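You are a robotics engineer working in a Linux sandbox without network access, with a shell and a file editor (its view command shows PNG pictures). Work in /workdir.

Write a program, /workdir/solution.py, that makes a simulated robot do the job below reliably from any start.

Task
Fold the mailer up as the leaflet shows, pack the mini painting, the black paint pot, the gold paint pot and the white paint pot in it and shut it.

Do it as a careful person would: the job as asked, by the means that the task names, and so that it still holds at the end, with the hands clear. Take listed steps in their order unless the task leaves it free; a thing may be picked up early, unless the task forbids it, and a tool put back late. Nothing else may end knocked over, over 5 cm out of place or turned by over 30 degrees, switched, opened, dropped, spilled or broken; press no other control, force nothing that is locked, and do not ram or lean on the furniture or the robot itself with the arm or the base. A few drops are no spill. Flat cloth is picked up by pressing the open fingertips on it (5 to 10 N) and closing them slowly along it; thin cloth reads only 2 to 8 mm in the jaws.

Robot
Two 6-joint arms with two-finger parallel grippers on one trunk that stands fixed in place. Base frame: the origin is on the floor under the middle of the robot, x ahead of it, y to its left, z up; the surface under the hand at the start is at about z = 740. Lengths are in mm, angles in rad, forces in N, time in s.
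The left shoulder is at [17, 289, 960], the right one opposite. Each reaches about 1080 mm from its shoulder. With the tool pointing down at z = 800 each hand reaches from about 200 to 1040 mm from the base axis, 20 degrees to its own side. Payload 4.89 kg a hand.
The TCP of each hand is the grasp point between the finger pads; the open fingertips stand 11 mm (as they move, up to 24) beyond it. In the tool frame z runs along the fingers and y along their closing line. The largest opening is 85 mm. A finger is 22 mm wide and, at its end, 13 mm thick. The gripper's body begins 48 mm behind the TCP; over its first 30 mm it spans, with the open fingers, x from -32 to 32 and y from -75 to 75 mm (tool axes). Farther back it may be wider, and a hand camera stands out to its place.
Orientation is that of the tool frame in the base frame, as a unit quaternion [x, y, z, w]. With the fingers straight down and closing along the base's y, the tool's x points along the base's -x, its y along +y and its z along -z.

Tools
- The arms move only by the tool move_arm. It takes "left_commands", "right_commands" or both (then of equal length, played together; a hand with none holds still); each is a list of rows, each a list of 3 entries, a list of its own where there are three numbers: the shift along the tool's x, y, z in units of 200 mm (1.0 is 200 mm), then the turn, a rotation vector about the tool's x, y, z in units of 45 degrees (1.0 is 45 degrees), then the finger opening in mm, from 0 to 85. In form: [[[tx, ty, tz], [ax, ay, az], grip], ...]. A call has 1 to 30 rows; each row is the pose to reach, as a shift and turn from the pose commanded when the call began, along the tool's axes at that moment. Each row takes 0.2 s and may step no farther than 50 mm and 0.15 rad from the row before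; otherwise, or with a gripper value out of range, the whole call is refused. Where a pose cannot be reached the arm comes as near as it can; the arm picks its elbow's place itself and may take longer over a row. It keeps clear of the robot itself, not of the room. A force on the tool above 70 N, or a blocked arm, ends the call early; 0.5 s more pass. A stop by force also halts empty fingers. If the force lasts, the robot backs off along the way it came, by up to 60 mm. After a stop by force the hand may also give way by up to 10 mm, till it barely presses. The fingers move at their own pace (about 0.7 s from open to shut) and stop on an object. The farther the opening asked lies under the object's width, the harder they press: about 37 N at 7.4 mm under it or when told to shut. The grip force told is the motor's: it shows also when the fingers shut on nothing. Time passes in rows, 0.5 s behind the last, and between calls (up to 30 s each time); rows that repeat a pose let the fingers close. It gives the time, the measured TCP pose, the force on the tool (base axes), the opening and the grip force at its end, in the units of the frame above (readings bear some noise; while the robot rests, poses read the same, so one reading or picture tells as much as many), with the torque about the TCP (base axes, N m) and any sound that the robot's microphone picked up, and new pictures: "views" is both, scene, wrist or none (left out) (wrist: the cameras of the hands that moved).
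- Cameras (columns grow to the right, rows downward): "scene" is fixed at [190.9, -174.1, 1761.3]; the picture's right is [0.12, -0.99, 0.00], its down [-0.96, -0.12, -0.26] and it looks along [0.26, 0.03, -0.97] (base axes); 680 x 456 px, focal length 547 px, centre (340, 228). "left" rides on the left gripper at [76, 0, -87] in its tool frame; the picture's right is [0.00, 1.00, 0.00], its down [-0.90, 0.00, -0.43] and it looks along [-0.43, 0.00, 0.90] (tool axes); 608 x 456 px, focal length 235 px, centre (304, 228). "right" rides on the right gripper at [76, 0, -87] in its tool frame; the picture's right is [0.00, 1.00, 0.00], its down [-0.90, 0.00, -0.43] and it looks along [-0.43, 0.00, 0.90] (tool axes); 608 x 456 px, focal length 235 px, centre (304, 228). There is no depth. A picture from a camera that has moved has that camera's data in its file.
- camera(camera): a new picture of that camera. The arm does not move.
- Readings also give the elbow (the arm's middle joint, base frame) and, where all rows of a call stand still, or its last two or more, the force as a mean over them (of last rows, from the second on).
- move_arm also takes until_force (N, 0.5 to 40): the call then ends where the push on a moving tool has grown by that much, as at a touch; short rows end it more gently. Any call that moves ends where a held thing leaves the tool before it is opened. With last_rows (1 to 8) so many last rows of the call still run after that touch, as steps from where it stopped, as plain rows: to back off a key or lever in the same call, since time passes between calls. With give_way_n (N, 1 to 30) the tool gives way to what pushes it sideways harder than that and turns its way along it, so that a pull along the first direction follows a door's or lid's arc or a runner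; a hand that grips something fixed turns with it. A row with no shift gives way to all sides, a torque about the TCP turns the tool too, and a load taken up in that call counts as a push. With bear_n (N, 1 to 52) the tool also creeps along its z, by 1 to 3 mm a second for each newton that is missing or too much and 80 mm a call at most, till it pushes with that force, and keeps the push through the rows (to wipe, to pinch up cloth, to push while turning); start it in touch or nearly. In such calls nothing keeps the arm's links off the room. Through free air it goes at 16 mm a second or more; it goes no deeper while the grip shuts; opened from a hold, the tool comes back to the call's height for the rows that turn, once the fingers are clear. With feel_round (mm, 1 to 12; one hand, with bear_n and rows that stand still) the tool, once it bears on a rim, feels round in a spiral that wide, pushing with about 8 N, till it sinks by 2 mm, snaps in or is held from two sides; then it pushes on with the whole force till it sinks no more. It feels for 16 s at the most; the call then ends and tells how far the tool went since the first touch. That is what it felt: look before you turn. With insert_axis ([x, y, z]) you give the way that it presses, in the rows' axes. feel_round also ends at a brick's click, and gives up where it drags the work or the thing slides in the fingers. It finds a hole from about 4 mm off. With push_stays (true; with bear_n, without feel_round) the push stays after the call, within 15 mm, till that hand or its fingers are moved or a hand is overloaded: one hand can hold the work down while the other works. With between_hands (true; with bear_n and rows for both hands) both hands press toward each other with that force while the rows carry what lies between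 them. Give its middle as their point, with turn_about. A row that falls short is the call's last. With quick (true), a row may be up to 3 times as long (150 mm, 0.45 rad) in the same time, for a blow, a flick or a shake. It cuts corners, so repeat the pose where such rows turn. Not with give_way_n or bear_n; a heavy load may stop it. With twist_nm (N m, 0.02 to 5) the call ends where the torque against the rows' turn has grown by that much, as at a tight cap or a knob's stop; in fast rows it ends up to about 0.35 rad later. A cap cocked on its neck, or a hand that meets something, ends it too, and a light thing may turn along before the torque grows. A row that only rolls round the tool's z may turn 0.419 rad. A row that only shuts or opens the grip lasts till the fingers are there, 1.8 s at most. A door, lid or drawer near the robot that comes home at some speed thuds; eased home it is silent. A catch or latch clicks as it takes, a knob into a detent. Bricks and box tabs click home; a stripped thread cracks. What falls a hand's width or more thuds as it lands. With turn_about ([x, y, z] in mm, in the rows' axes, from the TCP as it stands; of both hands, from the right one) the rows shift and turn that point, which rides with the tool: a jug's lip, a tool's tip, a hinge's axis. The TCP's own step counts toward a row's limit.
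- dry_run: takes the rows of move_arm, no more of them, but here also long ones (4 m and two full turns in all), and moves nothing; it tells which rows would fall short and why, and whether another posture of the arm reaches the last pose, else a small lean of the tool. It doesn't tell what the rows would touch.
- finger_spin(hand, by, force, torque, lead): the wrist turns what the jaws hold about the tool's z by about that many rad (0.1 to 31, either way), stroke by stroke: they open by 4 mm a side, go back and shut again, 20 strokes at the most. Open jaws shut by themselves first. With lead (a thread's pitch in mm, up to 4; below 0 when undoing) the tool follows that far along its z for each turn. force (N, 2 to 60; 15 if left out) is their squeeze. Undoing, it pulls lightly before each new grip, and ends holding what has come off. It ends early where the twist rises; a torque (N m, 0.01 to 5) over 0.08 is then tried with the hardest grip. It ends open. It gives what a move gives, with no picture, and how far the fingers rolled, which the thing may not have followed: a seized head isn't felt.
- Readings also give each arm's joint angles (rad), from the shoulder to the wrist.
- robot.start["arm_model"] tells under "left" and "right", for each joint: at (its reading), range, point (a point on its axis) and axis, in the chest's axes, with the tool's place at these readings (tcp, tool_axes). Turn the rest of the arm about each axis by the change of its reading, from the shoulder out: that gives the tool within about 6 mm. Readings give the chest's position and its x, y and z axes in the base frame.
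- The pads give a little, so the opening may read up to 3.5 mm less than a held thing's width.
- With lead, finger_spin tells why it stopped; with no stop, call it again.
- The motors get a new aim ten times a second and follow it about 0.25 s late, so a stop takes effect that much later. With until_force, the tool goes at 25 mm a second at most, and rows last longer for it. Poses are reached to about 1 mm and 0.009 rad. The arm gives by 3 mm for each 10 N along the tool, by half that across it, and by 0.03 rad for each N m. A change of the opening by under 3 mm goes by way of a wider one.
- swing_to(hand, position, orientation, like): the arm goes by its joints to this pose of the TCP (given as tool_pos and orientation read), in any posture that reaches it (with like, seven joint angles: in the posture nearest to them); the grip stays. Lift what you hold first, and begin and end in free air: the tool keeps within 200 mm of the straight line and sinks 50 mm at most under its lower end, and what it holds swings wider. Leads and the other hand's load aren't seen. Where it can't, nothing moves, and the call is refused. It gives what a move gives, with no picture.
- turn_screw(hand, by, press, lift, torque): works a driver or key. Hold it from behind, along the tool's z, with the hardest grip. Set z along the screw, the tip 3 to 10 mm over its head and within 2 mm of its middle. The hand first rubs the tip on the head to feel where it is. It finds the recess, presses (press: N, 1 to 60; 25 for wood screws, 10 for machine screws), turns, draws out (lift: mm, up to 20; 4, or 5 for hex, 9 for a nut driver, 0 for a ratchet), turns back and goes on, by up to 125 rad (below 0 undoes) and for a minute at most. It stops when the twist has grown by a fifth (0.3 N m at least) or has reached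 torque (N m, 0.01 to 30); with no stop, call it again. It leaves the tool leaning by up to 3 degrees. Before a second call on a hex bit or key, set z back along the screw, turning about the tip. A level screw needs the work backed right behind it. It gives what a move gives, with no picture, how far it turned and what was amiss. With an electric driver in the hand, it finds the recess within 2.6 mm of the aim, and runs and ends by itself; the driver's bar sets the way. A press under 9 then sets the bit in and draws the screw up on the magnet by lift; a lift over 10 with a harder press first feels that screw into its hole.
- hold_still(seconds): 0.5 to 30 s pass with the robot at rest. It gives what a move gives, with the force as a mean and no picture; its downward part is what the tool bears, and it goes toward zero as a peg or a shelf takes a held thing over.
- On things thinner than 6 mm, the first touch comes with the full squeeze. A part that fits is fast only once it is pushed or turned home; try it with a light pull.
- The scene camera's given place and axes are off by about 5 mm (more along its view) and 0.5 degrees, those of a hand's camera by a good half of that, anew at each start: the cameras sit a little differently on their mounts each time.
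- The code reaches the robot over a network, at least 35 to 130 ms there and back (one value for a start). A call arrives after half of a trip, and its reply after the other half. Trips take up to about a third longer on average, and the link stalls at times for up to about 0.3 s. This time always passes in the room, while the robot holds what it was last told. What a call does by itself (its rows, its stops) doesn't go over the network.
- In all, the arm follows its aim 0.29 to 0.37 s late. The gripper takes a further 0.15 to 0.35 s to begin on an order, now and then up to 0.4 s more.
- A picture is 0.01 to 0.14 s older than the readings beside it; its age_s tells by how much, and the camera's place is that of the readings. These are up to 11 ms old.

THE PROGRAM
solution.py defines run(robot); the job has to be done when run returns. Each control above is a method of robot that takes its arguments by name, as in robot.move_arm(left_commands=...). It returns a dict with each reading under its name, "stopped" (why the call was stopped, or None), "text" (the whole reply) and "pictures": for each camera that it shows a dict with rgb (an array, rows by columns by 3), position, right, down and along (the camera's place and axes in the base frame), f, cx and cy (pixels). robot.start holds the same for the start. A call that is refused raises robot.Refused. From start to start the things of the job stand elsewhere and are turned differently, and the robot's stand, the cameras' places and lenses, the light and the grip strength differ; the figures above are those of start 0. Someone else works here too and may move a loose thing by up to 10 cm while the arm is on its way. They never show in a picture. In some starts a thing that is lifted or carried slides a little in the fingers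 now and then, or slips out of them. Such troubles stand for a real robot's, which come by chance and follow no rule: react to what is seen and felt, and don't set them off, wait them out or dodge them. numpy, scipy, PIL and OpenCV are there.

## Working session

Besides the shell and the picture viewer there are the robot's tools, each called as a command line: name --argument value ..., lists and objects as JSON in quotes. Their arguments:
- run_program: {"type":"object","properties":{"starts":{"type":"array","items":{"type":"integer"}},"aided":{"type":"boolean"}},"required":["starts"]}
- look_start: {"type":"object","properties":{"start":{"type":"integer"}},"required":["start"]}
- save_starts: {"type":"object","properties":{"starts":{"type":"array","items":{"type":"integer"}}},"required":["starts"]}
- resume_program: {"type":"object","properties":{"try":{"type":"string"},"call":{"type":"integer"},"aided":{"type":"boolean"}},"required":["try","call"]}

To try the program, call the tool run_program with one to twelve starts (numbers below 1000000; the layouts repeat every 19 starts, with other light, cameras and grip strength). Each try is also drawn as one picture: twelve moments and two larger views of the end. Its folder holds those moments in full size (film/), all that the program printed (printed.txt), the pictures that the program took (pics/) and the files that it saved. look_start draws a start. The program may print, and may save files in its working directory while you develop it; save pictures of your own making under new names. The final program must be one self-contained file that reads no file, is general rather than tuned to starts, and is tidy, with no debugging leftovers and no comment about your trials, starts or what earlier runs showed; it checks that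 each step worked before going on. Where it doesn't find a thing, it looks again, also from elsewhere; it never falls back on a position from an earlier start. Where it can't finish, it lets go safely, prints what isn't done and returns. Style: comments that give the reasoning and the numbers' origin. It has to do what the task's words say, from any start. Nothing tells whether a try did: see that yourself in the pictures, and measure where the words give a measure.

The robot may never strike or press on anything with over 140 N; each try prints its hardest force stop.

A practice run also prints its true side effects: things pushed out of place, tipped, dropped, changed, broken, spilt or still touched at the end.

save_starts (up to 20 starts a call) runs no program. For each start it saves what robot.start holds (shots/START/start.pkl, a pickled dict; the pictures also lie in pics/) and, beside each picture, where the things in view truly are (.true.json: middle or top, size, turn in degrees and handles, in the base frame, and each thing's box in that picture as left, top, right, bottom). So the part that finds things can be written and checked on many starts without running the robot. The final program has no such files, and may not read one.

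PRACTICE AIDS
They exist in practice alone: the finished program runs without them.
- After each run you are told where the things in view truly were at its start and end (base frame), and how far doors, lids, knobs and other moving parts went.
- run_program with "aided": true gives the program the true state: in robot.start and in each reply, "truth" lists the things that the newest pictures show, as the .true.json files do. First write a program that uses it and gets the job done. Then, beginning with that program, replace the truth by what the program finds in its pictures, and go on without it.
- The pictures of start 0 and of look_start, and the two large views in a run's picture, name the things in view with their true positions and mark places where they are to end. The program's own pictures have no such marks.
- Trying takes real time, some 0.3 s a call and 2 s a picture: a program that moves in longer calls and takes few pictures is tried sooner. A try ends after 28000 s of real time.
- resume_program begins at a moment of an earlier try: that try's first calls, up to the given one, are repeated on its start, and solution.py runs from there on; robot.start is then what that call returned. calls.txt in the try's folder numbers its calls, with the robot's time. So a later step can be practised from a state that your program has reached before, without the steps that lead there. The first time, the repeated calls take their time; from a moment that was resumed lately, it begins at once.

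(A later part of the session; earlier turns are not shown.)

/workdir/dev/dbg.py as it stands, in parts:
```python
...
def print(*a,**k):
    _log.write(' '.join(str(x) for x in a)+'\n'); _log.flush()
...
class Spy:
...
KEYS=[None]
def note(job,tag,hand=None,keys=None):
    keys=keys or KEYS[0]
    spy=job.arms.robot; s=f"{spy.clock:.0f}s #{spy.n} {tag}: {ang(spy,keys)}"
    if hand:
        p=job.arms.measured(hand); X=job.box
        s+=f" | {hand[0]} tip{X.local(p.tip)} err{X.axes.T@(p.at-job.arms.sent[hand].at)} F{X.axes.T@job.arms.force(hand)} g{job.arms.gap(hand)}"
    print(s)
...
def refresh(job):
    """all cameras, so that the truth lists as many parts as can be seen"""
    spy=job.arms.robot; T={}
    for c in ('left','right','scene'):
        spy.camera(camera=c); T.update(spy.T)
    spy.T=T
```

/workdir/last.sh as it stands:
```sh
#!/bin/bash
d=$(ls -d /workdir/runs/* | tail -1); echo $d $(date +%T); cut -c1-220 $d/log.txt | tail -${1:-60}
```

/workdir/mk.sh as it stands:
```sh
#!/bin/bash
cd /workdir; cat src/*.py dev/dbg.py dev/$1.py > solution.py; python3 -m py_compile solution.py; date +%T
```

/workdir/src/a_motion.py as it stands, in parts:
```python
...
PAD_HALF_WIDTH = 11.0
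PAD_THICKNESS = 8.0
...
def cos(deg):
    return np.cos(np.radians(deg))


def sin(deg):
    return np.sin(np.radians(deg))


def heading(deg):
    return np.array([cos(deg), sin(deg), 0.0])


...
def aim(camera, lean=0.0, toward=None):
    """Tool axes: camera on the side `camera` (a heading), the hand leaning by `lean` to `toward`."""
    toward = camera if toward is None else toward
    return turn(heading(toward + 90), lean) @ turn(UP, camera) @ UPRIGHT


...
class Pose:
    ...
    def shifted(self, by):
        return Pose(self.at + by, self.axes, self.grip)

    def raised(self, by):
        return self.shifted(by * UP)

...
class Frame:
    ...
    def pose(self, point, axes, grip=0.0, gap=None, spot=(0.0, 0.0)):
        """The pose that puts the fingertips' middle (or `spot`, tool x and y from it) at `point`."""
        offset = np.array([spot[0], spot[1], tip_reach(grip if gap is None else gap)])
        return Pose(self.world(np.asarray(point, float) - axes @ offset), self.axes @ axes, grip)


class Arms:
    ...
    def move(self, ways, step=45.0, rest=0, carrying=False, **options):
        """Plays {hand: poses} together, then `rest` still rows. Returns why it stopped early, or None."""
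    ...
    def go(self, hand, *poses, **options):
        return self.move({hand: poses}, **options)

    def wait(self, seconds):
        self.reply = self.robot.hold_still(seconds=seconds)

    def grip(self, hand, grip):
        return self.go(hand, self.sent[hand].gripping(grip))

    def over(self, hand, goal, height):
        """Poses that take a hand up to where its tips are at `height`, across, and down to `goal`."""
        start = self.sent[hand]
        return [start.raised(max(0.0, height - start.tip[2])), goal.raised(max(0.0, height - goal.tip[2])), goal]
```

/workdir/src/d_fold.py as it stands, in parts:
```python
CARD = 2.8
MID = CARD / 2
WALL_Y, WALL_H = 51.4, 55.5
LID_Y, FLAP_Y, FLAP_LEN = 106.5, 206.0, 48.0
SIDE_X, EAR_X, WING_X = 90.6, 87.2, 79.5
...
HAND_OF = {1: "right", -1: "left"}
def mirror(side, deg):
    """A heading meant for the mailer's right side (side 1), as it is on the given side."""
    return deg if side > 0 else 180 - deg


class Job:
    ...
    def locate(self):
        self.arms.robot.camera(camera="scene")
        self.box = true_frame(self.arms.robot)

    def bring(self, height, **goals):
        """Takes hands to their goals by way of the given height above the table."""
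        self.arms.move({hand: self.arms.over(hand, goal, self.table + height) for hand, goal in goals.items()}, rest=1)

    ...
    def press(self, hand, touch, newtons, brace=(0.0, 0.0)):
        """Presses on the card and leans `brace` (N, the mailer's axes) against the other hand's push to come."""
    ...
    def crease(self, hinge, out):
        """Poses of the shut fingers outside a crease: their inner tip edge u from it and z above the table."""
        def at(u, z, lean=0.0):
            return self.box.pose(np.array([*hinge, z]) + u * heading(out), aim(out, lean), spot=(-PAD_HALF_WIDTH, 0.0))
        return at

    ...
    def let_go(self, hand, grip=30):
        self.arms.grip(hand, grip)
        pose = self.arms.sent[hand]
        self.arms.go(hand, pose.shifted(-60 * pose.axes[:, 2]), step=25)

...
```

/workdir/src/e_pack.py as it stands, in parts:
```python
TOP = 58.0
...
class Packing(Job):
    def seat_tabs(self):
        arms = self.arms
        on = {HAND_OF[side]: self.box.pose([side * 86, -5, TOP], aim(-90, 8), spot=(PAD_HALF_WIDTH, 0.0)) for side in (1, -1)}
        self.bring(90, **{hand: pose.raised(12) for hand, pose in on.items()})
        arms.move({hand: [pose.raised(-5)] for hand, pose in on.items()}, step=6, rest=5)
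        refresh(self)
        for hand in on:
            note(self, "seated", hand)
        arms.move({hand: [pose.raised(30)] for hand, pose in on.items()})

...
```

View /workdir/tmp/a.png

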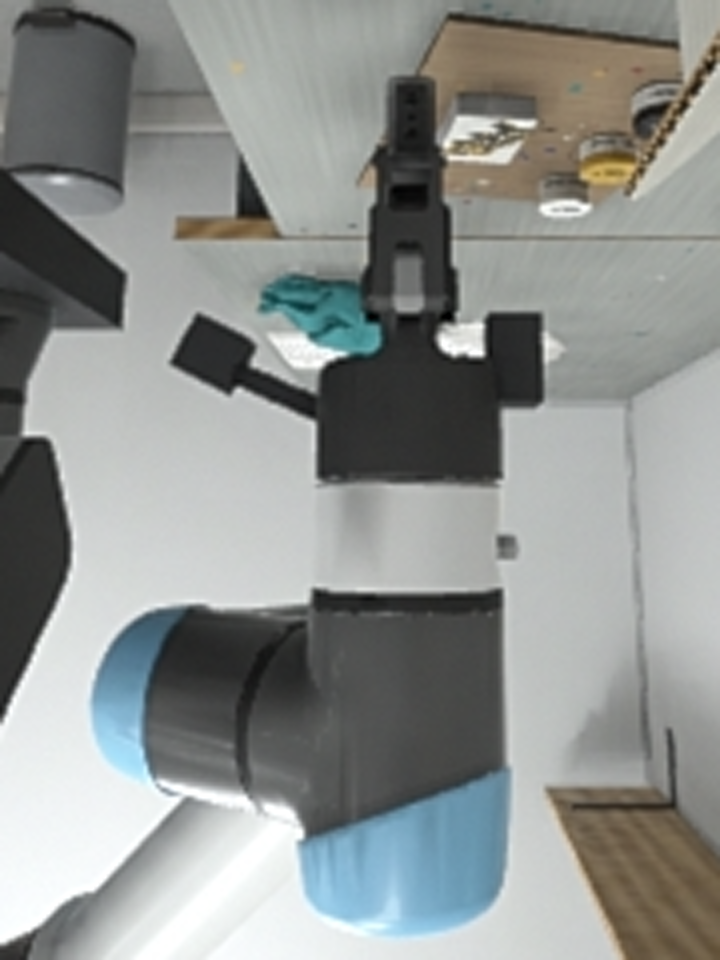

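View /workdir/runs/033_start32/film.png

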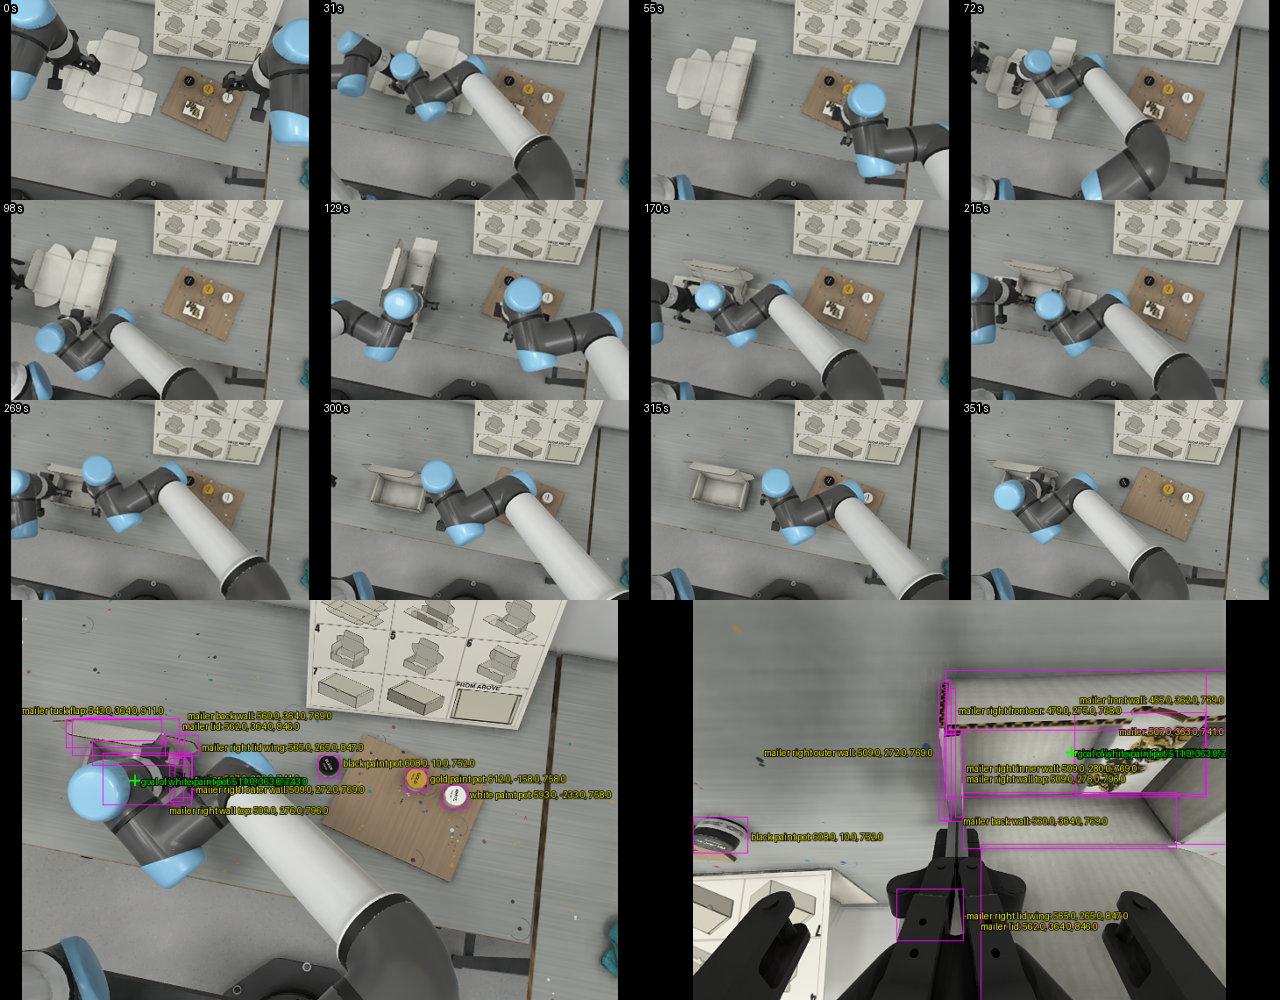

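```bash
cd /workdir; cat > src/f_shut.py <<'E'
LID_LEN = FLAP_Y - LID_Y
HINGE_Z = MID + LID_Y - WALL_Y


class Shutting(Packing):
    def hold_front(self, side):
        arms, hand = self.arms, HAND_OF[side]
        grasp = self.box.pose([side * 15, -WALL_Y, 26], aim(mirror(side, 0), 25), 30, gap=CARD)
        self.bring(100, **{hand: grasp.shifted(-45 * grasp.axes[:, 2])})
        arms.go(hand, grasp, step=20, rest=1)
        arms.grip(hand, 0)
        note(self, "front held", hand)

    def fold_wing(self, side, most=155):
        arms, hand = self.arms, HAND_OF[side]

        def at(angle, off=0.0):
            along, out = heading(mirror(side, -angle)), heading(mirror(side, 90 - angle))
            axes = aim(mirror(side, -np.clip(angle, 0, 65)), np.interp(angle, [60, 130], [35, 42]))
            half = PAD_HALF_WIDTH * abs(axes[:, 0] @ out) + PAD_THICKNESS * abs(axes[:, 1] @ out)
            hinge = [side * WING_X, WALL_Y + np.interp(angle, [60, 130], [-2, 7]), 104]
            return self.box.pose(hinge + 31 * along + (MID + half + off) * out, axes)
        self.bring(110, **{hand: at(0, 20).shifted(self.box.axes @ [side * 45, 0, 0])})
        arms.go(hand, at(0, 20), *[at(a) for a in range(0, 31, 10)], step=15, rest=1)
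        note(self, "wing 30", hand)
        arms.go(hand, *[at(a) for a in range(40, 91, 10)], step=15, rest=1)
        note(self, "wing 90", hand)
        arms.go(hand, *[at(a) for a in np.linspace(100, most, 7)], step=15, rest=3)
        arms.wait(5)
        note(self, "wing held", hand)
        arms.go(hand, *[at(a) for a in (135, 120, 105, 90)], at(80, 15), at(80, 70), step=20)
        refresh(self)
        note(self, "wing free", hand)

    def shut(self):
        arms = self.arms
        touch = self.box.pose([-SIDE_X - MID, 0, TOP + MID], aim(180, 25), 70, spot=(-3.0, 0.0))
        hinge = np.array([10.0, WALL_Y, HINGE_Z])
        way = lambda deg: np.array([0.0, -sin(deg), cos(deg)])

        def on_lid(angle, s, lean, gap):
            """The rear finger's edge on the lid's outside, s from the flap's crease."""
            return self.box.pose(hinge + (LID_LEN - s) * way(angle) + MID * way(angle - 90), aim(0, lean, -90), gap, spot=(0.0, -gap / 2))

        def astride(angle, flap, lean, gap=42.0):
            """Both fingers' edges on the card: the triangle of lid, flap and the line between the tips."""
            apex = MID * np.tan(np.radians(flap / 2))
            s = gap * sin(angle + flap - 90 - lean) / sin(flap) - apex
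            return on_lid(angle, s, lean, gap)
        self.bring(110, left=touch.raised(15))
        self.press("left", touch, 25)
        arms.go("right", *arms.over("right", on_lid(-8, 17, -20, 85).shifted(self.box.axes @ [0, 6, 0]), self.table + 215), rest=1)
        note(self, "behind lid", "right")
        arms.go("right", *[on_lid(a, 17, -20 - a / 10, 85) for a in range(-4, 53, 7)], step=14, rest=2)
        refresh(self); note(self, "lid 52", "right")
        arms.go("right", on_lid(52, 15, -25, 42), step=6, rest=2)
        note(self, "narrowed", "right")
        for flap, lean in ((60, -9), (75, -1), (90, 7), (108, 15)):
            arms.go("right", astride(52, flap, lean), step=5, rest=2)
            refresh(self); note(self, "flap %d" % flap, "right")
        for angle, flap, lean in ((58, 108, 16), (64, 108, 17), (71, 105, 18)):
            arms.go("right", astride(angle, flap, lean), step=5, rest=2)
            refresh(self); note(self, "lid %d" % angle, "right")
        arms.go("right", on_lid(73, 38, 0, 42), on_lid(80, 42, -5, 42), on_lid(88, 48, 0, 42), step=6, rest=2)
        refresh(self); note(self, "lid 88", "right")
        arms.go("right", on_lid(93, 52, 4, 42), step=3, rest=2)
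        note(self, "lid 93", "right")
        arms.go("right", arms.sent["right"].raised(-15), step=3, until_force=12)
        arms.wait(10)
        note(self, "lid home", "right")
        arms.go("right", arms.sent["right"].raised(15), step=3)
        refresh(self); note(self, "off 15", "right")
        arms.go("right", arms.sent["right"].raised(90))
        arms.go("left", touch.raised(40))
        refresh(self); note(self, "off", "right")
        arms.wait(20)
        refresh(self); note(self, "later", "right")
E
sed -i 's/pose.raised(-5)\] for hand/pose.raised(-8)] for hand/' src/e_pack.py
cat > dev/m5.py <<'E'
def run(robot):
    spy=Spy(robot); job=Shutting(spy); arms=job.arms
    job.locate()
    try:
        KEYS[0]='F B Lid T lo lt li ro rt ri'
        job.seat_tabs(); job.locate()
        arms.go('right',job.box.pose([220,0,130],aim(0,20),0))
        KEYS[0]='F B Lid T lw rw'
        job.hold_front(-1); job.fold_wing(1); job.let_go('left')
        arms.go('left',job.box.pose([-220,0,130],aim(180,20),0)); job.locate()
        job.hold_front(1); job.fold_wing(-1); job.let_go('right')
        arms.go('right',job.box.pose([150,-40,150],aim(0,0),85)); job.locate()
        job.shut()
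        arms.move({'left':[job.box.pose([-250,-40,150],aim(180,0),85)],'right':[job.box.pose([250,-40,150],aim(0,0),85)]},rest=2); refresh(job); note(job,'after')
    except Trouble as e: print('TROUBLE',e)
    except robot.Refused as e: print('REFUSED',e)
E
./mk.sh m5
```

```text
12:13:11
```

resume_program --try "032_start32" --call 143 --aided true

```text
start 32: the program ran to its end; ended at 384 s after 46 calls; force stops 0; side effects: mailer left side is still touched; mailer left roll is still touched; picture: runs/034_start32/film.png
truly, at the start (base frame, mm): mailer middle [538.0, 237.0, 741.0], turned -95.0 degrees; mini painting middle [524.0, -117.0, 754.0], turned 170.0 degrees; mailer inside top [542.0, 236.0, 743.0], turned -95.0 degrees; black paint pot middle [631.0, -82.0, 758.0], turned 158.0 degrees; gold paint pot middle [612.0, -158.0, 758.0], turned 167.0 degrees; white paint pot middle [593.0, -233.0, 758.0], turned 176.0 degrees; mailer front wall middle [460.0, 244.0, 741.0], turned to 0.0 degrees (shut 90.0, open 0.0); mailer back wall middle [617.0, 230.0, 741.0], turned to -0.0 degrees (shut 90.0, open 0.0); mailer right front ear middle [451.0, 134.0, 741.0], turned to -0.0 degrees (shut 90.0, open 0.0); mailer left front ear middle [470.0, 353.0, 741.0], turned to -0.0 degrees (shut 90.0, open 0.0); mailer right outer wall middle [528.0, 119.0, 741.0], turned to -0.0 degrees (shut 90.0, open 0.0); mailer left outer wall middle [548.0, 355.0, 741.0], turned to -0.0 degrees (shut 90.0, open 0.0); mailer right wall top middle [525.0, 88.0, 741.0], turned to -0.0 degrees (shut 90.0, open 0.0); mailer left wall top middle [551.0, 386.0, 741.0], turned to -0.0 degrees (shut 90.0, open 0.0); mailer right back ear middle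 [606.0, 121.0, 741.0], turned to 0.0 degrees (shut 90.0, open 0.0); mailer left back ear middle [625.0, 339.0, 741.0], turned to 0.0 degrees (shut 90.0, open 0.0)
truly, at the end (base frame, mm): mailer middle [517.0, 383.0, 744.0], turned -114.0 degrees; mini painting middle [524.0, -117.0, 754.0], turned 170.0 degrees; mailer inside top [520.0, 381.0, 745.0], turned -114.0 degrees; black paint pot middle [631.0, -82.0, 758.0], turned 158.0 degrees; gold paint pot middle [612.0, -158.0, 758.0], turned 167.0 degrees; white paint pot middle [593.0, -233.0, 758.0], turned 176.0 degrees; mailer left wall top middle [554.0, 464.0, 797.0], turned to 87.2 degrees (shut 90.0, open 0.0); mailer left outer wall middle [555.0, 466.0, 769.0], turned to 89.5 degrees (shut 90.0, open 0.0); mailer left inner wall middle [552.0, 460.0, 770.0], turned to 92.1 degrees (shut 90.0, open 0.0); mailer left lid wing middle [581.0, 455.0, 845.0], turned to 60.1 degrees (shut 90.0, open 0.0); mailer left front ear middle [527.0, 475.0, 767.0], turned to 89.5 degrees (shut 90.0, open 0.0); mailer tuck flap middle [542.0, 376.0, 916.0], turned to 37.8 degrees (shut 90.0, open 0.0); mailer lid middle [560.0, 366.0, 849.0], turned to 3.2 degrees (shut 90.0, open 0.0); mailer front wall middle [471.0, 404.0, 771.0], turned to 90.9 degrees (shut 90.0, open 0.0); mailer back wall middle [563.0, 362.0, 772.0], turned to 91.4 degrees (shut 90.0, open 0.0); mailer right lid wing middle [507.0, 292.0, 850.0], turned to 61.1 degrees (shut 90.0, open 0.0)
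truly, parts that move: mailer front wall turns from 90 (shut) to 0 (open) degrees: 0 at the start, 0 to 91.4 on the way, 90.9 at the end; mailer back wall turns from 90 (shut) to 0 (open) degrees: -0 at the start, -0 to 91.4 on the way, 91.4 at the end; mailer right front ear turns from 90 (shut) to 0 (open) degrees: -0 at the start, -0 to 90 on the way, 90 at the end; mailer left front ear turns from 90 (shut) to 0 (open) degrees: -0 at the start, -0 to 89.5 on the way, 89.5 at the end; mailer right outer wall turns from 90 (shut) to 0 (open) degrees: -0 at the start, -0 to 90.4 on the way, 89.5 at the end; mailer left outer wall turns from 90 (shut) to 0 (open) degrees: -0 at the start, -0 to 89.5 on the way, 89.5 at the end; mailer right wall top turns from 90 (shut) to 0 (open) degrees: -0 at the start, -0 to 86.4 on the way, 86.4 at the end; mailer left wall top turns from 90 (shut) to 0 (open) degrees: -0 at the start, -0 to 87.2 on the way, 87.2 at the end
```

```bash
cd /workdir; ./last.sh 80
```

```text
/workdir/runs/034_start32 12:17:24
305s #6 seated: lo=89 lt=87 li=92 ro=90 rt=86 ri=93 @[507 307 741]-91.0 t0 | r tip[87.   5.4 59. ] err[ 1.1 -0.6  7.5] F[ 0.6 -0.8  9.5] g0.2
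305s #6 seated: lo=89 lt=87 li=92 ro=90 rt=86 ri=93 @[507 307 741]-91.0 t0 | l tip[-86.6   5.7  58.4] err[-0.6 -0.1  6.9] F[ 0.4 -3.5 19.2] g0.0
316s #12 front held: F=89 B=86 Lid=4 @[507 307 742]-91.0 t0 | l tip[-16.  -52.1  25.6] err[-0.9 -0.8 -0.4] F[-0.2  0.2  0.7] g3.1
322s #14 wing 30: F=90 B=91 rw=20 @[506 306 742]-91.0 t1 | r tip[113.8  42.5 106.6] err[2.7 0.3 2.6] F[1.9 2.6 0.3] g0.2
324s #15 wing 90: F=91 rw=84 @[506 307 743]-91.0 t1 | r tip[ 94.5  22.  105.9] err[ 2.5 -0.3  1.9] F[4.5 1.3 0.5] g0.2
333s #17 wing held: F=91 rw=106 @[511 321 745]-79.0 t2 | r tip[ 61.9  38.  108.2] err[6.  1.2 4.2] F[15.7  3.   4.2] g0.2
335s #21 wing free: F=91 B=91 Lid=4 rw=57 @[506 307 744]-91.0 t1 | r tip[166.9  34.7 106.1] err[ 1.9 -0.9  2.1] F[-0.1  1.  -0.7] g0.2
347s #28 front held: F=91 B=91 lw=1 rw=61 @[482 396 741]-104.0 t0 | r tip[ 15.7 -51.9  28.7] err[ 0.7 -0.5  2.5] F[-0.  -0.1  0.1] g0.0
352s #30 wing 30: Lid=12 T=38 lw=76 rw=61 @[513 380 745]-117.0 t2 | l tip[-111.5   42.3  104.3] err[-0.3  0.3  0.4] F[-2.2  2.   1. ] g0.0
355s #31 wing 90: Lid=2 T=38 lw=60 rw=61 @[514 382 741]-115.0 t0 | l tip[-92.2  21.6 103.3] err[-0.3 -0.6 -0.7] F[ 0.  -0.2 -0.1] g0.0
364s #33 wing held: B=91 Lid=2 T=38 lw=60 rw=61 @[514 382 741]-115.0 t0 | l tip[-55.5  35.9 103.2] err[ 0.  -0.7 -0.7] F[0.1 0.1 0. ] g0.0
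366s #37 wing free: T=38 lw=60 rw=61 @[514 382 741]-115.0 t0 | l tip[-165.1   34.9  103.3] err[-0.2 -0.6 -0.7] F[ 0.1 -0.2  0.5] g0.0
378s #43 press: F=91 B=91 Lid=3 T=38 lw=60 rw=61 @[517 383 741]-114.0 t0 | l tip[-95.4  -1.   53.5] err[-0.6 -1.   2.4] F[-0.2 -0.5  8.2] g71.1
379s #44 press: F=91 B=91 Lid=3 T=38 lw=60 rw=61 @[517 383 743]-114.0 t1 | l tip[-96.  -1.  53.] err[-1.1 -0.7  6.4] F[-0.2 -1.3 18.9] g72.0
381s #45 press: F=91 B=91 Lid=3 T=38 lw=60 rw=61 @[517 383 744]-114.0 t2 | l tip[-96.8  -1.2  53.1] err[-1.6 -0.6  8.3] F[-0.6 -0.9 25. ] g73.2
TROUBLE right hand out of reach, approached as far as the arm can: row 7 (row 7: joint 3 at its end (1 is at the shoulder); short by 42.0 mm and 0.105 rad)
```

View /workdir/runs/034_start32/film.png

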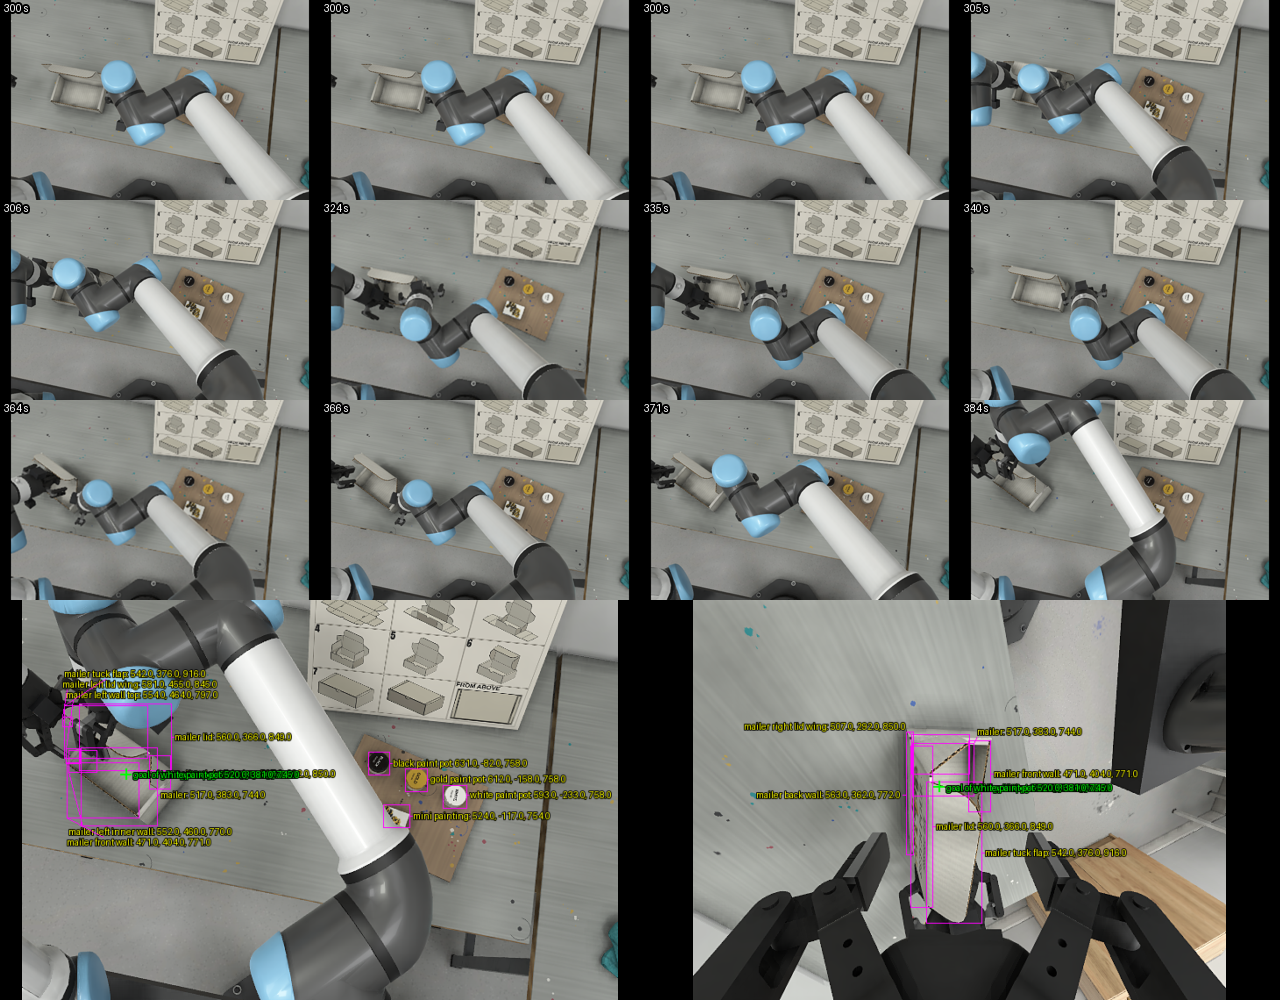

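```bash
cd /workdir; tail -48 runs/034_start32/calls.txt | cut -c1-150; ls runs/034_start32/pics runs/034_start32/film; cat dev/kin.py | head -60
```

```text
142 299.9 s camera
143 299.9 s camera
144 300.1 s camera
145 302.2 s move_arm
146 304.8 s move_arm
147 304.8 s camera
148 304.9 s camera
149 304.9 s camera
150 305.9 s move_arm
151 305.9 s camera
152 309.3 s move_arm
153 313.2 s move_arm
154 314.8 s move_arm
155 316.5 s move_arm
156 318.5 s move_arm
157 321.6 s move_arm
158 324.4 s move_arm
159 327.1 s move_arm
160 332.6 s hold_still
161 335.0 s move_arm
162 335.0 s camera
163 335.1 s camera
164 335.1 s camera
165 337.1 s move_arm
166 338.5 s move_arm
167 340.2 s move_arm
168 340.2 s camera
169 343.6 s move_arm
170 345.9 s move_arm
171 347.4 s move_arm
172 349.4 s move_arm
173 352.5 s move_arm
174 355.3 s move_arm
175 358.0 s move_arm
176 363.6 s hold_still
177 365.9 s move_arm
178 366.0 s camera
179 366.0 s camera
180 366.1 s camera
181 367.6 s move_arm
182 369.0 s move_arm
183 371.2 s move_arm
184 371.2 s camera
185 375.4 s move_arm
186 377.8 s move_arm
187 379.2 s move_arm
188 381.2 s move_arm
189 383.8 s move_arm
runs/034_start32/film:
00_300s.png
01_300s.png
02_300s.png
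03_305s.png
04_306s.png
05_324s.png
06_335s.png
07_340s.png
08_364s.png
09_366s.png
10_371s.png
11_384s.png

runs/034_start32/pics:
178_scene.json
178_scene.png
179_scene.json
179_scene.png
182_left.json
182_left.png
183_right.json
183_right.png
184_scene.json
184_scene.png
186_scene.json
186_scene.png
198_left.json
198_left.png
199_right.json
199_right.png
200_scene.json
200_scene.png
204_scene.json
204_scene.png
215_left.json
215_left.png
216_right.json
216_right.png
217_scene.json
217_scene.png
221_scene.json
221_scene.png
import numpy as np
from scipy.spatial.transform import Rotation as Rot
def rod(a,t):
    K=np.array([[0,-a[2],a[1]],[a[2],0,-a[0]],[-a[1],a[0],0]]); return np.eye(3)+np.sin(t)*K+(1-np.cos(t))*K@K
class Arm:
    def __init__(s,start,h):
        m=start['arm_model'][h]; s.idx=[0,1,3,4,5,6]
        s.at=np.array(m['at'])[s.idx]; s.rng=np.array(m['range'])[s.idx]
        s.pt=np.array(m['point'])[s.idx]+[0,0,960]; s.ax=np.array(m['axis'])[s.idx]; s.ax/=np.linalg.norm(s.ax,axis=1)[:,None]
        s.tcp=np.array(m['tcp'])+[0,0,960]; s.R=np.array(m['tool_axes']).T
    def fk(s,q):
        R=np.eye(3); t=np.zeros(3); P=[];A=[]
        for i in range(6):
            P.append(R@s.pt[i]+t); A.append(R@s.ax[i])
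            r=rod(s.ax[i],q[i]-s.at[i]); t=t+R@(s.pt[i]-r@s.pt[i]); R=R@r
        return R@s.tcp+t,R@s.R,np.array(P),np.array(A)
    def ik(s,p,R,q0,n=30):
        q=np.array(q0,float)
        for _ in range(n):
            p1,R1,P,A=s.fk(q); e=np.r_[p-p1,300*Rot.from_matrix(R@R1.T).as_rotvec()]
            if np.abs(e).max()<0.05: break
            J=np.r_[np.cross(A,p1-P).T,300*A.T]
            d=J.T@np.linalg.solve(J@J.T+25*np.eye(6),e); q+=d*min(1,0.3/np.abs(d).max())
        return q,np.linalg.norm(e)
```

```bash
cd /workdir; python3 - <<'E'
s=open('src/f_shut.py').read()
s=s.replace('''        self.bring(100, **{hand: grasp.shifted(-45 * grasp.axes[:, 2])})
        arms.go(hand, grasp, step=20, rest=1)''','''        above = grasp.shifted(-48 * grasp.axes[:, 2])
        arms.go(hand, above.shifted(self.box.axes @ [side * 150, -40, 20]), above.shifted(self.box.axes @ [0, -25, 5]), above, rest=1)
        arms.go(hand, grasp, step=20, rest=1)''')
s=s.replace('''    def fold_wing(self, side, most=155):''','''    def leave_front(self, side):
        hand = HAND_OF[side]
        self.arms.grip(hand, 24)
        above = self.arms.sent[hand].shifted(-48 * self.arms.sent[hand].axes[:, 2])
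        self.arms.go(hand, above, above.shifted(self.box.axes @ [0, -25, 5]), above.shifted(self.box.axes @ [side * 150, -40, 20]), step=30)

    def fold_wing(self, side, most=116):''')
s=s.replace("np.interp(angle, [60, 130], [-2, 7])","np.interp(angle, [60, 130], [-2, 2])")
s=s.replace("np.linspace(100, most, 7)","np.linspace(100, most, 3)").replace("(135, 120, 105, 90)], at(80, 15), at(80, 70)","(100, 85, 70)], at(55, 10), at(55, 70)")
s=s.replace('self.press("left", touch, 25)','self.press("left", touch, 25, (4, 0))')
s=s.replace('''        arms.go("right", *[on_lid(a, 17, -20 - a / 10, 85) for a in range(-4, 53, 7)], step=14, rest=2)
        refresh(self); note(self, "lid 52", "right")
''','''        for a in range(-4, 53, 7):
            arms.go("right", on_lid(a, 17, -20 - a / 10, 85), step=7, rest=2)
            refresh(self); note(self, "lid %d" % a, "right")
''')
open('src/f_shut.py','w').write(s)
E
cat > dev/m5.py <<'E'
def run(robot):
    spy=Spy(robot); job=Shutting(spy); arms=job.arms
    job.locate()
    try:
        KEYS[0]='F B Lid T lo lt li ro rt ri'
        job.seat_tabs(); job.locate()
        arms.move({'right':[job.box.pose([200,-40,110],aim(0,25),0)],'left':[job.box.pose([-200,-40,110],aim(180,25),0)]})
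        KEYS[0]='F B Lid T lw rw'
        job.hold_front(-1); job.fold_wing(1); job.leave_front(-1)
        job.locate()
        job.hold_front(1); job.fold_wing(-1); job.leave_front(1)
        arms.move({'right':[job.box.pose([200,-40,130],aim(0,25),0)],'left':[job.box.pose([-200,-40,110],aim(180,25),0)]},rest=2); job.locate()
        note(job,'WINGS DONE')
        job.shut()
        arms.move({'left':[job.box.pose([-250,-40,150],aim(180,0),85)],'right':[job.box.pose([250,-40,150],aim(0,0),85)]},rest=2); refresh(job); note(job,'after')
    except Trouble as e: print('TROUBLE',e)
    except robot.Refused as e: print('REFUSED',e)
E
./mk.sh m5
```

```text
12:20:04
```

resume_program --try "032_start32" --call 143 --aided true

```text
start 32: the program ran to its end; ended at 378 s after 46 calls; force stops 0; side effects: none; picture: runs/035_start32/film.png
truly, at the start (base frame, mm): mailer middle [538.0, 237.0, 741.0], turned -95.0 degrees; mini painting middle [524.0, -117.0, 754.0], turned 170.0 degrees; mailer inside top [542.0, 236.0, 743.0], turned -95.0 degrees; black paint pot middle [631.0, -82.0, 758.0], turned 158.0 degrees; gold paint pot middle [612.0, -158.0, 758.0], turned 167.0 degrees; white paint pot middle [593.0, -233.0, 758.0], turned 176.0 degrees; mailer front wall middle [460.0, 244.0, 741.0], turned to 0.0 degrees (shut 90.0, open 0.0); mailer back wall middle [617.0, 230.0, 741.0], turned to -0.0 degrees (shut 90.0, open 0.0); mailer right front ear middle [451.0, 134.0, 741.0], turned to -0.0 degrees (shut 90.0, open 0.0); mailer left front ear middle [470.0, 353.0, 741.0], turned to -0.0 degrees (shut 90.0, open 0.0); mailer right outer wall middle [528.0, 119.0, 741.0], turned to -0.0 degrees (shut 90.0, open 0.0); mailer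 left outer wall middle [548.0, 355.0, 741.0], turned to -0.0 degrees (shut 90.0, open 0.0); mailer right wall top middle [525.0, 88.0, 741.0], turned to -0.0 degrees (shut 90.0, open 0.0); mailer left wall top middle [551.0, 386.0, 741.0], turned to -0.0 degrees (shut 90.0, open 0.0); mailer right back ear middle [606.0, 121.0, 741.0], turned to 0.0 degrees (shut 90.0, open 0.0); mailer left back ear middle [625.0, 339.0, 741.0], turned to 0.0 degrees (shut 90.0, open 0.0)
truly, at the end (base frame, mm): mailer middle [515.0, 288.0, 741.0], turned -98.0 degrees; mini painting middle [524.0, -117.0, 754.0], turned 170.0 degrees; mailer inside top [519.0, 288.0, 743.0], turned -98.0 degrees; black paint pot middle [631.0, -82.0, 758.0], turned 158.0 degrees; gold paint pot middle [612.0, -158.0, 758.0], turned 167.0 degrees; white paint pot middle [593.0, -233.0, 758.0], turned 176.0 degrees; mailer left outer wall middle [527.0, 378.0, 769.0], turned to 89.5 degrees (shut 90.0, open 0.0); mailer left inner wall middle [527.0, 371.0, 770.0], turned to 92.3 degrees (shut 90.0, open 0.0); mailer left wall top middle [527.0, 375.0, 797.0], turned to 87.0 degrees (shut 90.0, open 0.0); mailer left lid wing middle [559.0, 376.0, 846.0], turned to 49.2 degrees (shut 90.0, open 0.0); mailer front wall middle [465.0, 295.0, 769.0], turned to 91.2 degrees (shut 90.0, open 0.0); mailer right lid wing middle [535.0, 192.0, 846.0], turned to 48.0 degrees (shut 90.0, open 0.0); mailer back wall middle [566.0, 281.0, 769.0], turned to 91.4 degrees (shut 90.0, open 0.0); mailer right wall top middle [503.0, 201.0, 797.0], turned to 86.2 degrees (shut 90.0, open 0.0); mailer lid middle [562.0, 282.0, 846.0], turned to 2.1 degrees (shut 90.0, open 0.0); mailer right outer wall middle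 [503.0, 198.0, 769.0], turned to 89.5 degrees (shut 90.0, open 0.0)
truly, parts that move: mailer front wall turns from 90 (shut) to 0 (open) degrees: 0 at the start, 0 to 91.4 on the way, 91.2 at the end; mailer back wall turns from 90 (shut) to 0 (open) degrees: -0 at the start, -0 to 91.4 on the way, 91.4 at the end; mailer right front ear turns from 90 (shut) to 0 (open) degrees: -0 at the start, -0 to 89.5 on the way, 89.5 at the end; mailer left front ear turns from 90 (shut) to 0 (open) degrees: -0 at the start, -0 to 89.5 on the way, 89.5 at the end; mailer right outer wall turns from 90 (shut) to 0 (open) degrees: -0 at the start, -0 to 89.9 on the way, 89.5 at the end; mailer left outer wall turns from 90 (shut) to 0 (open) degrees: -0 at the start, -0 to 89.5 on the way, 89.5 at the end; mailer right wall top turns from 90 (shut) to 0 (open) degrees: -0 at the start, -0 to 86.3 on the way, 86.2 at the end; mailer left wall top turns from 90 (shut) to 0 (open) degrees: -0 at the start, -0 to 87 on the way, 87 at the end
```

```bash
cd /workdir; ./last.sh 80
```

```text
/workdir/runs/035_start32 12:22:52
305s #6 seated: lo=89 lt=87 li=92 ro=90 rt=86 ri=93 @[506 307 741]-90.0 t0 | r tip[86.5  5.5 59. ] err[ 0.7 -0.5  7.5] F[ 0.8 -0.6  9.5] g0.2
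305s #6 seated: lo=89 lt=87 li=92 ro=90 rt=86 ri=93 @[506 307 741]-90.0 t0 | l tip[-86.8   5.8  58.4] err[-0.7 -0.1  6.9] F[ 0.4 -3.4 18.9] g0.0
315s #12 front held: F=89 B=85 @[506 307 742]-90.0 t0 | l tip[-15.4 -51.5  25.5] err[-0.4 -0.1 -0.5] F[-0.   0.4  0.6] g2.9
320s #14 wing 30: F=90 B=91 rw=22 @[505 307 742]-91.0 t1 | r tip[113.2  42.4 106.6] err[2.1 0.3 2.7] F[ 2.2  2.9 -0.7] g0.2
322s #15 wing 90: F=91 rw=83 @[505 308 743]-90.0 t1 | r tip[ 94.4  20.  106.1] err[ 2.5 -0.2  2.1] F[ 4.2  1.3 -0.1] g0.2
330s #17 wing held: F=91 Lid=5 rw=118 @[505 308 743]-90.0 t1 | r tip[ 79.5  18.1 105.8] err[ 1.9 -1.1  1.8] F[9.3 2.2 1.3] g0.2
332s #21 wing free: F=90 B=91 Lid=2 rw=48 @[505 307 742]-90.0 t0 | r tip[164.2  68.8 106.2] err[ 1.8 -0.8  2.3] F[-0.3  0.4  0.5] g0.2
343s #27 front held: F=90 B=91 Lid=2 rw=48 @[505 307 742]-90.0 t0 | r tip[ 16.6 -51.1  28.2] err[1.7 0.2 2.1] F[0.1 0.  0. ] g2.5
349s #29 wing 30: F=91 lw=24 @[505 307 743]-90.0 t2 | l tip[-111.3   41.6  103.6] err[-0.2 -0.4 -0.3] F[-2.3  0.9  0.5] g0.0
351s #30 wing 90: F=91 lw=84 @[506 306 744]-91.0 t2 | l tip[-93.3  19.9 103.6] err[-1.3 -0.3 -0.4] F[-4.9  2.9 -0.6] g0.0
359s #32 wing held: F=91 lw=93 @[506 303 746]-93.0 t3 | l tip[-83.   20.3 104.9] err[-4.9  1.1  0.9] F[-13.8   5.7   0.4] g0.0
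361s #36 wing free: F=91 B=91 Lid=2 lw=42 rw=48 @[505 307 743]-91.0 t1 | l tip[-162.2   68.8  103.5] err[ 0.2 -0.7 -0.4] F[-0.4  0.3 -0.3] g0.0
368s #40 WINGS DONE: lw=42 rw=48 @[505 307 741]-91.0 t0
372s #42 press: F=91 B=91 Lid=2 lw=49 rw=48 @[515 288 741]-98.0 t0 | l tip[-95.9  -1.   50.2] err[-1.1 -1.  -0.7] F[-0.1 -0.  -0. ] g70.5
373s #43 press: F=91 B=91 Lid=2 lw=49 rw=48 @[515 288 741]-98.0 t0 | l tip[-94.2  -0.6  41.8] err[-0.7 -0.6 -0.1] F[-0.2  0.2 -0.1] g70.5
375s #44 press: F=91 B=91 Lid=2 lw=49 rw=48 @[515 288 741]-98.0 t0 | l tip[-92.3  -1.3  32.3] err[-0.1 -1.4 -0.6] F[ 0.1 -0.2 -0.1] g70.5
376s #45 press: F=91 B=91 Lid=2 lw=49 rw=48 @[515 288 741]-98.0 t0 | l tip[-91.2  -1.1  23.2] err[-0.3 -1.2 -0.7] F[-0.2 -0.1  0.1] g70.5
TROUBLE the mailer is not under the holding hand
```

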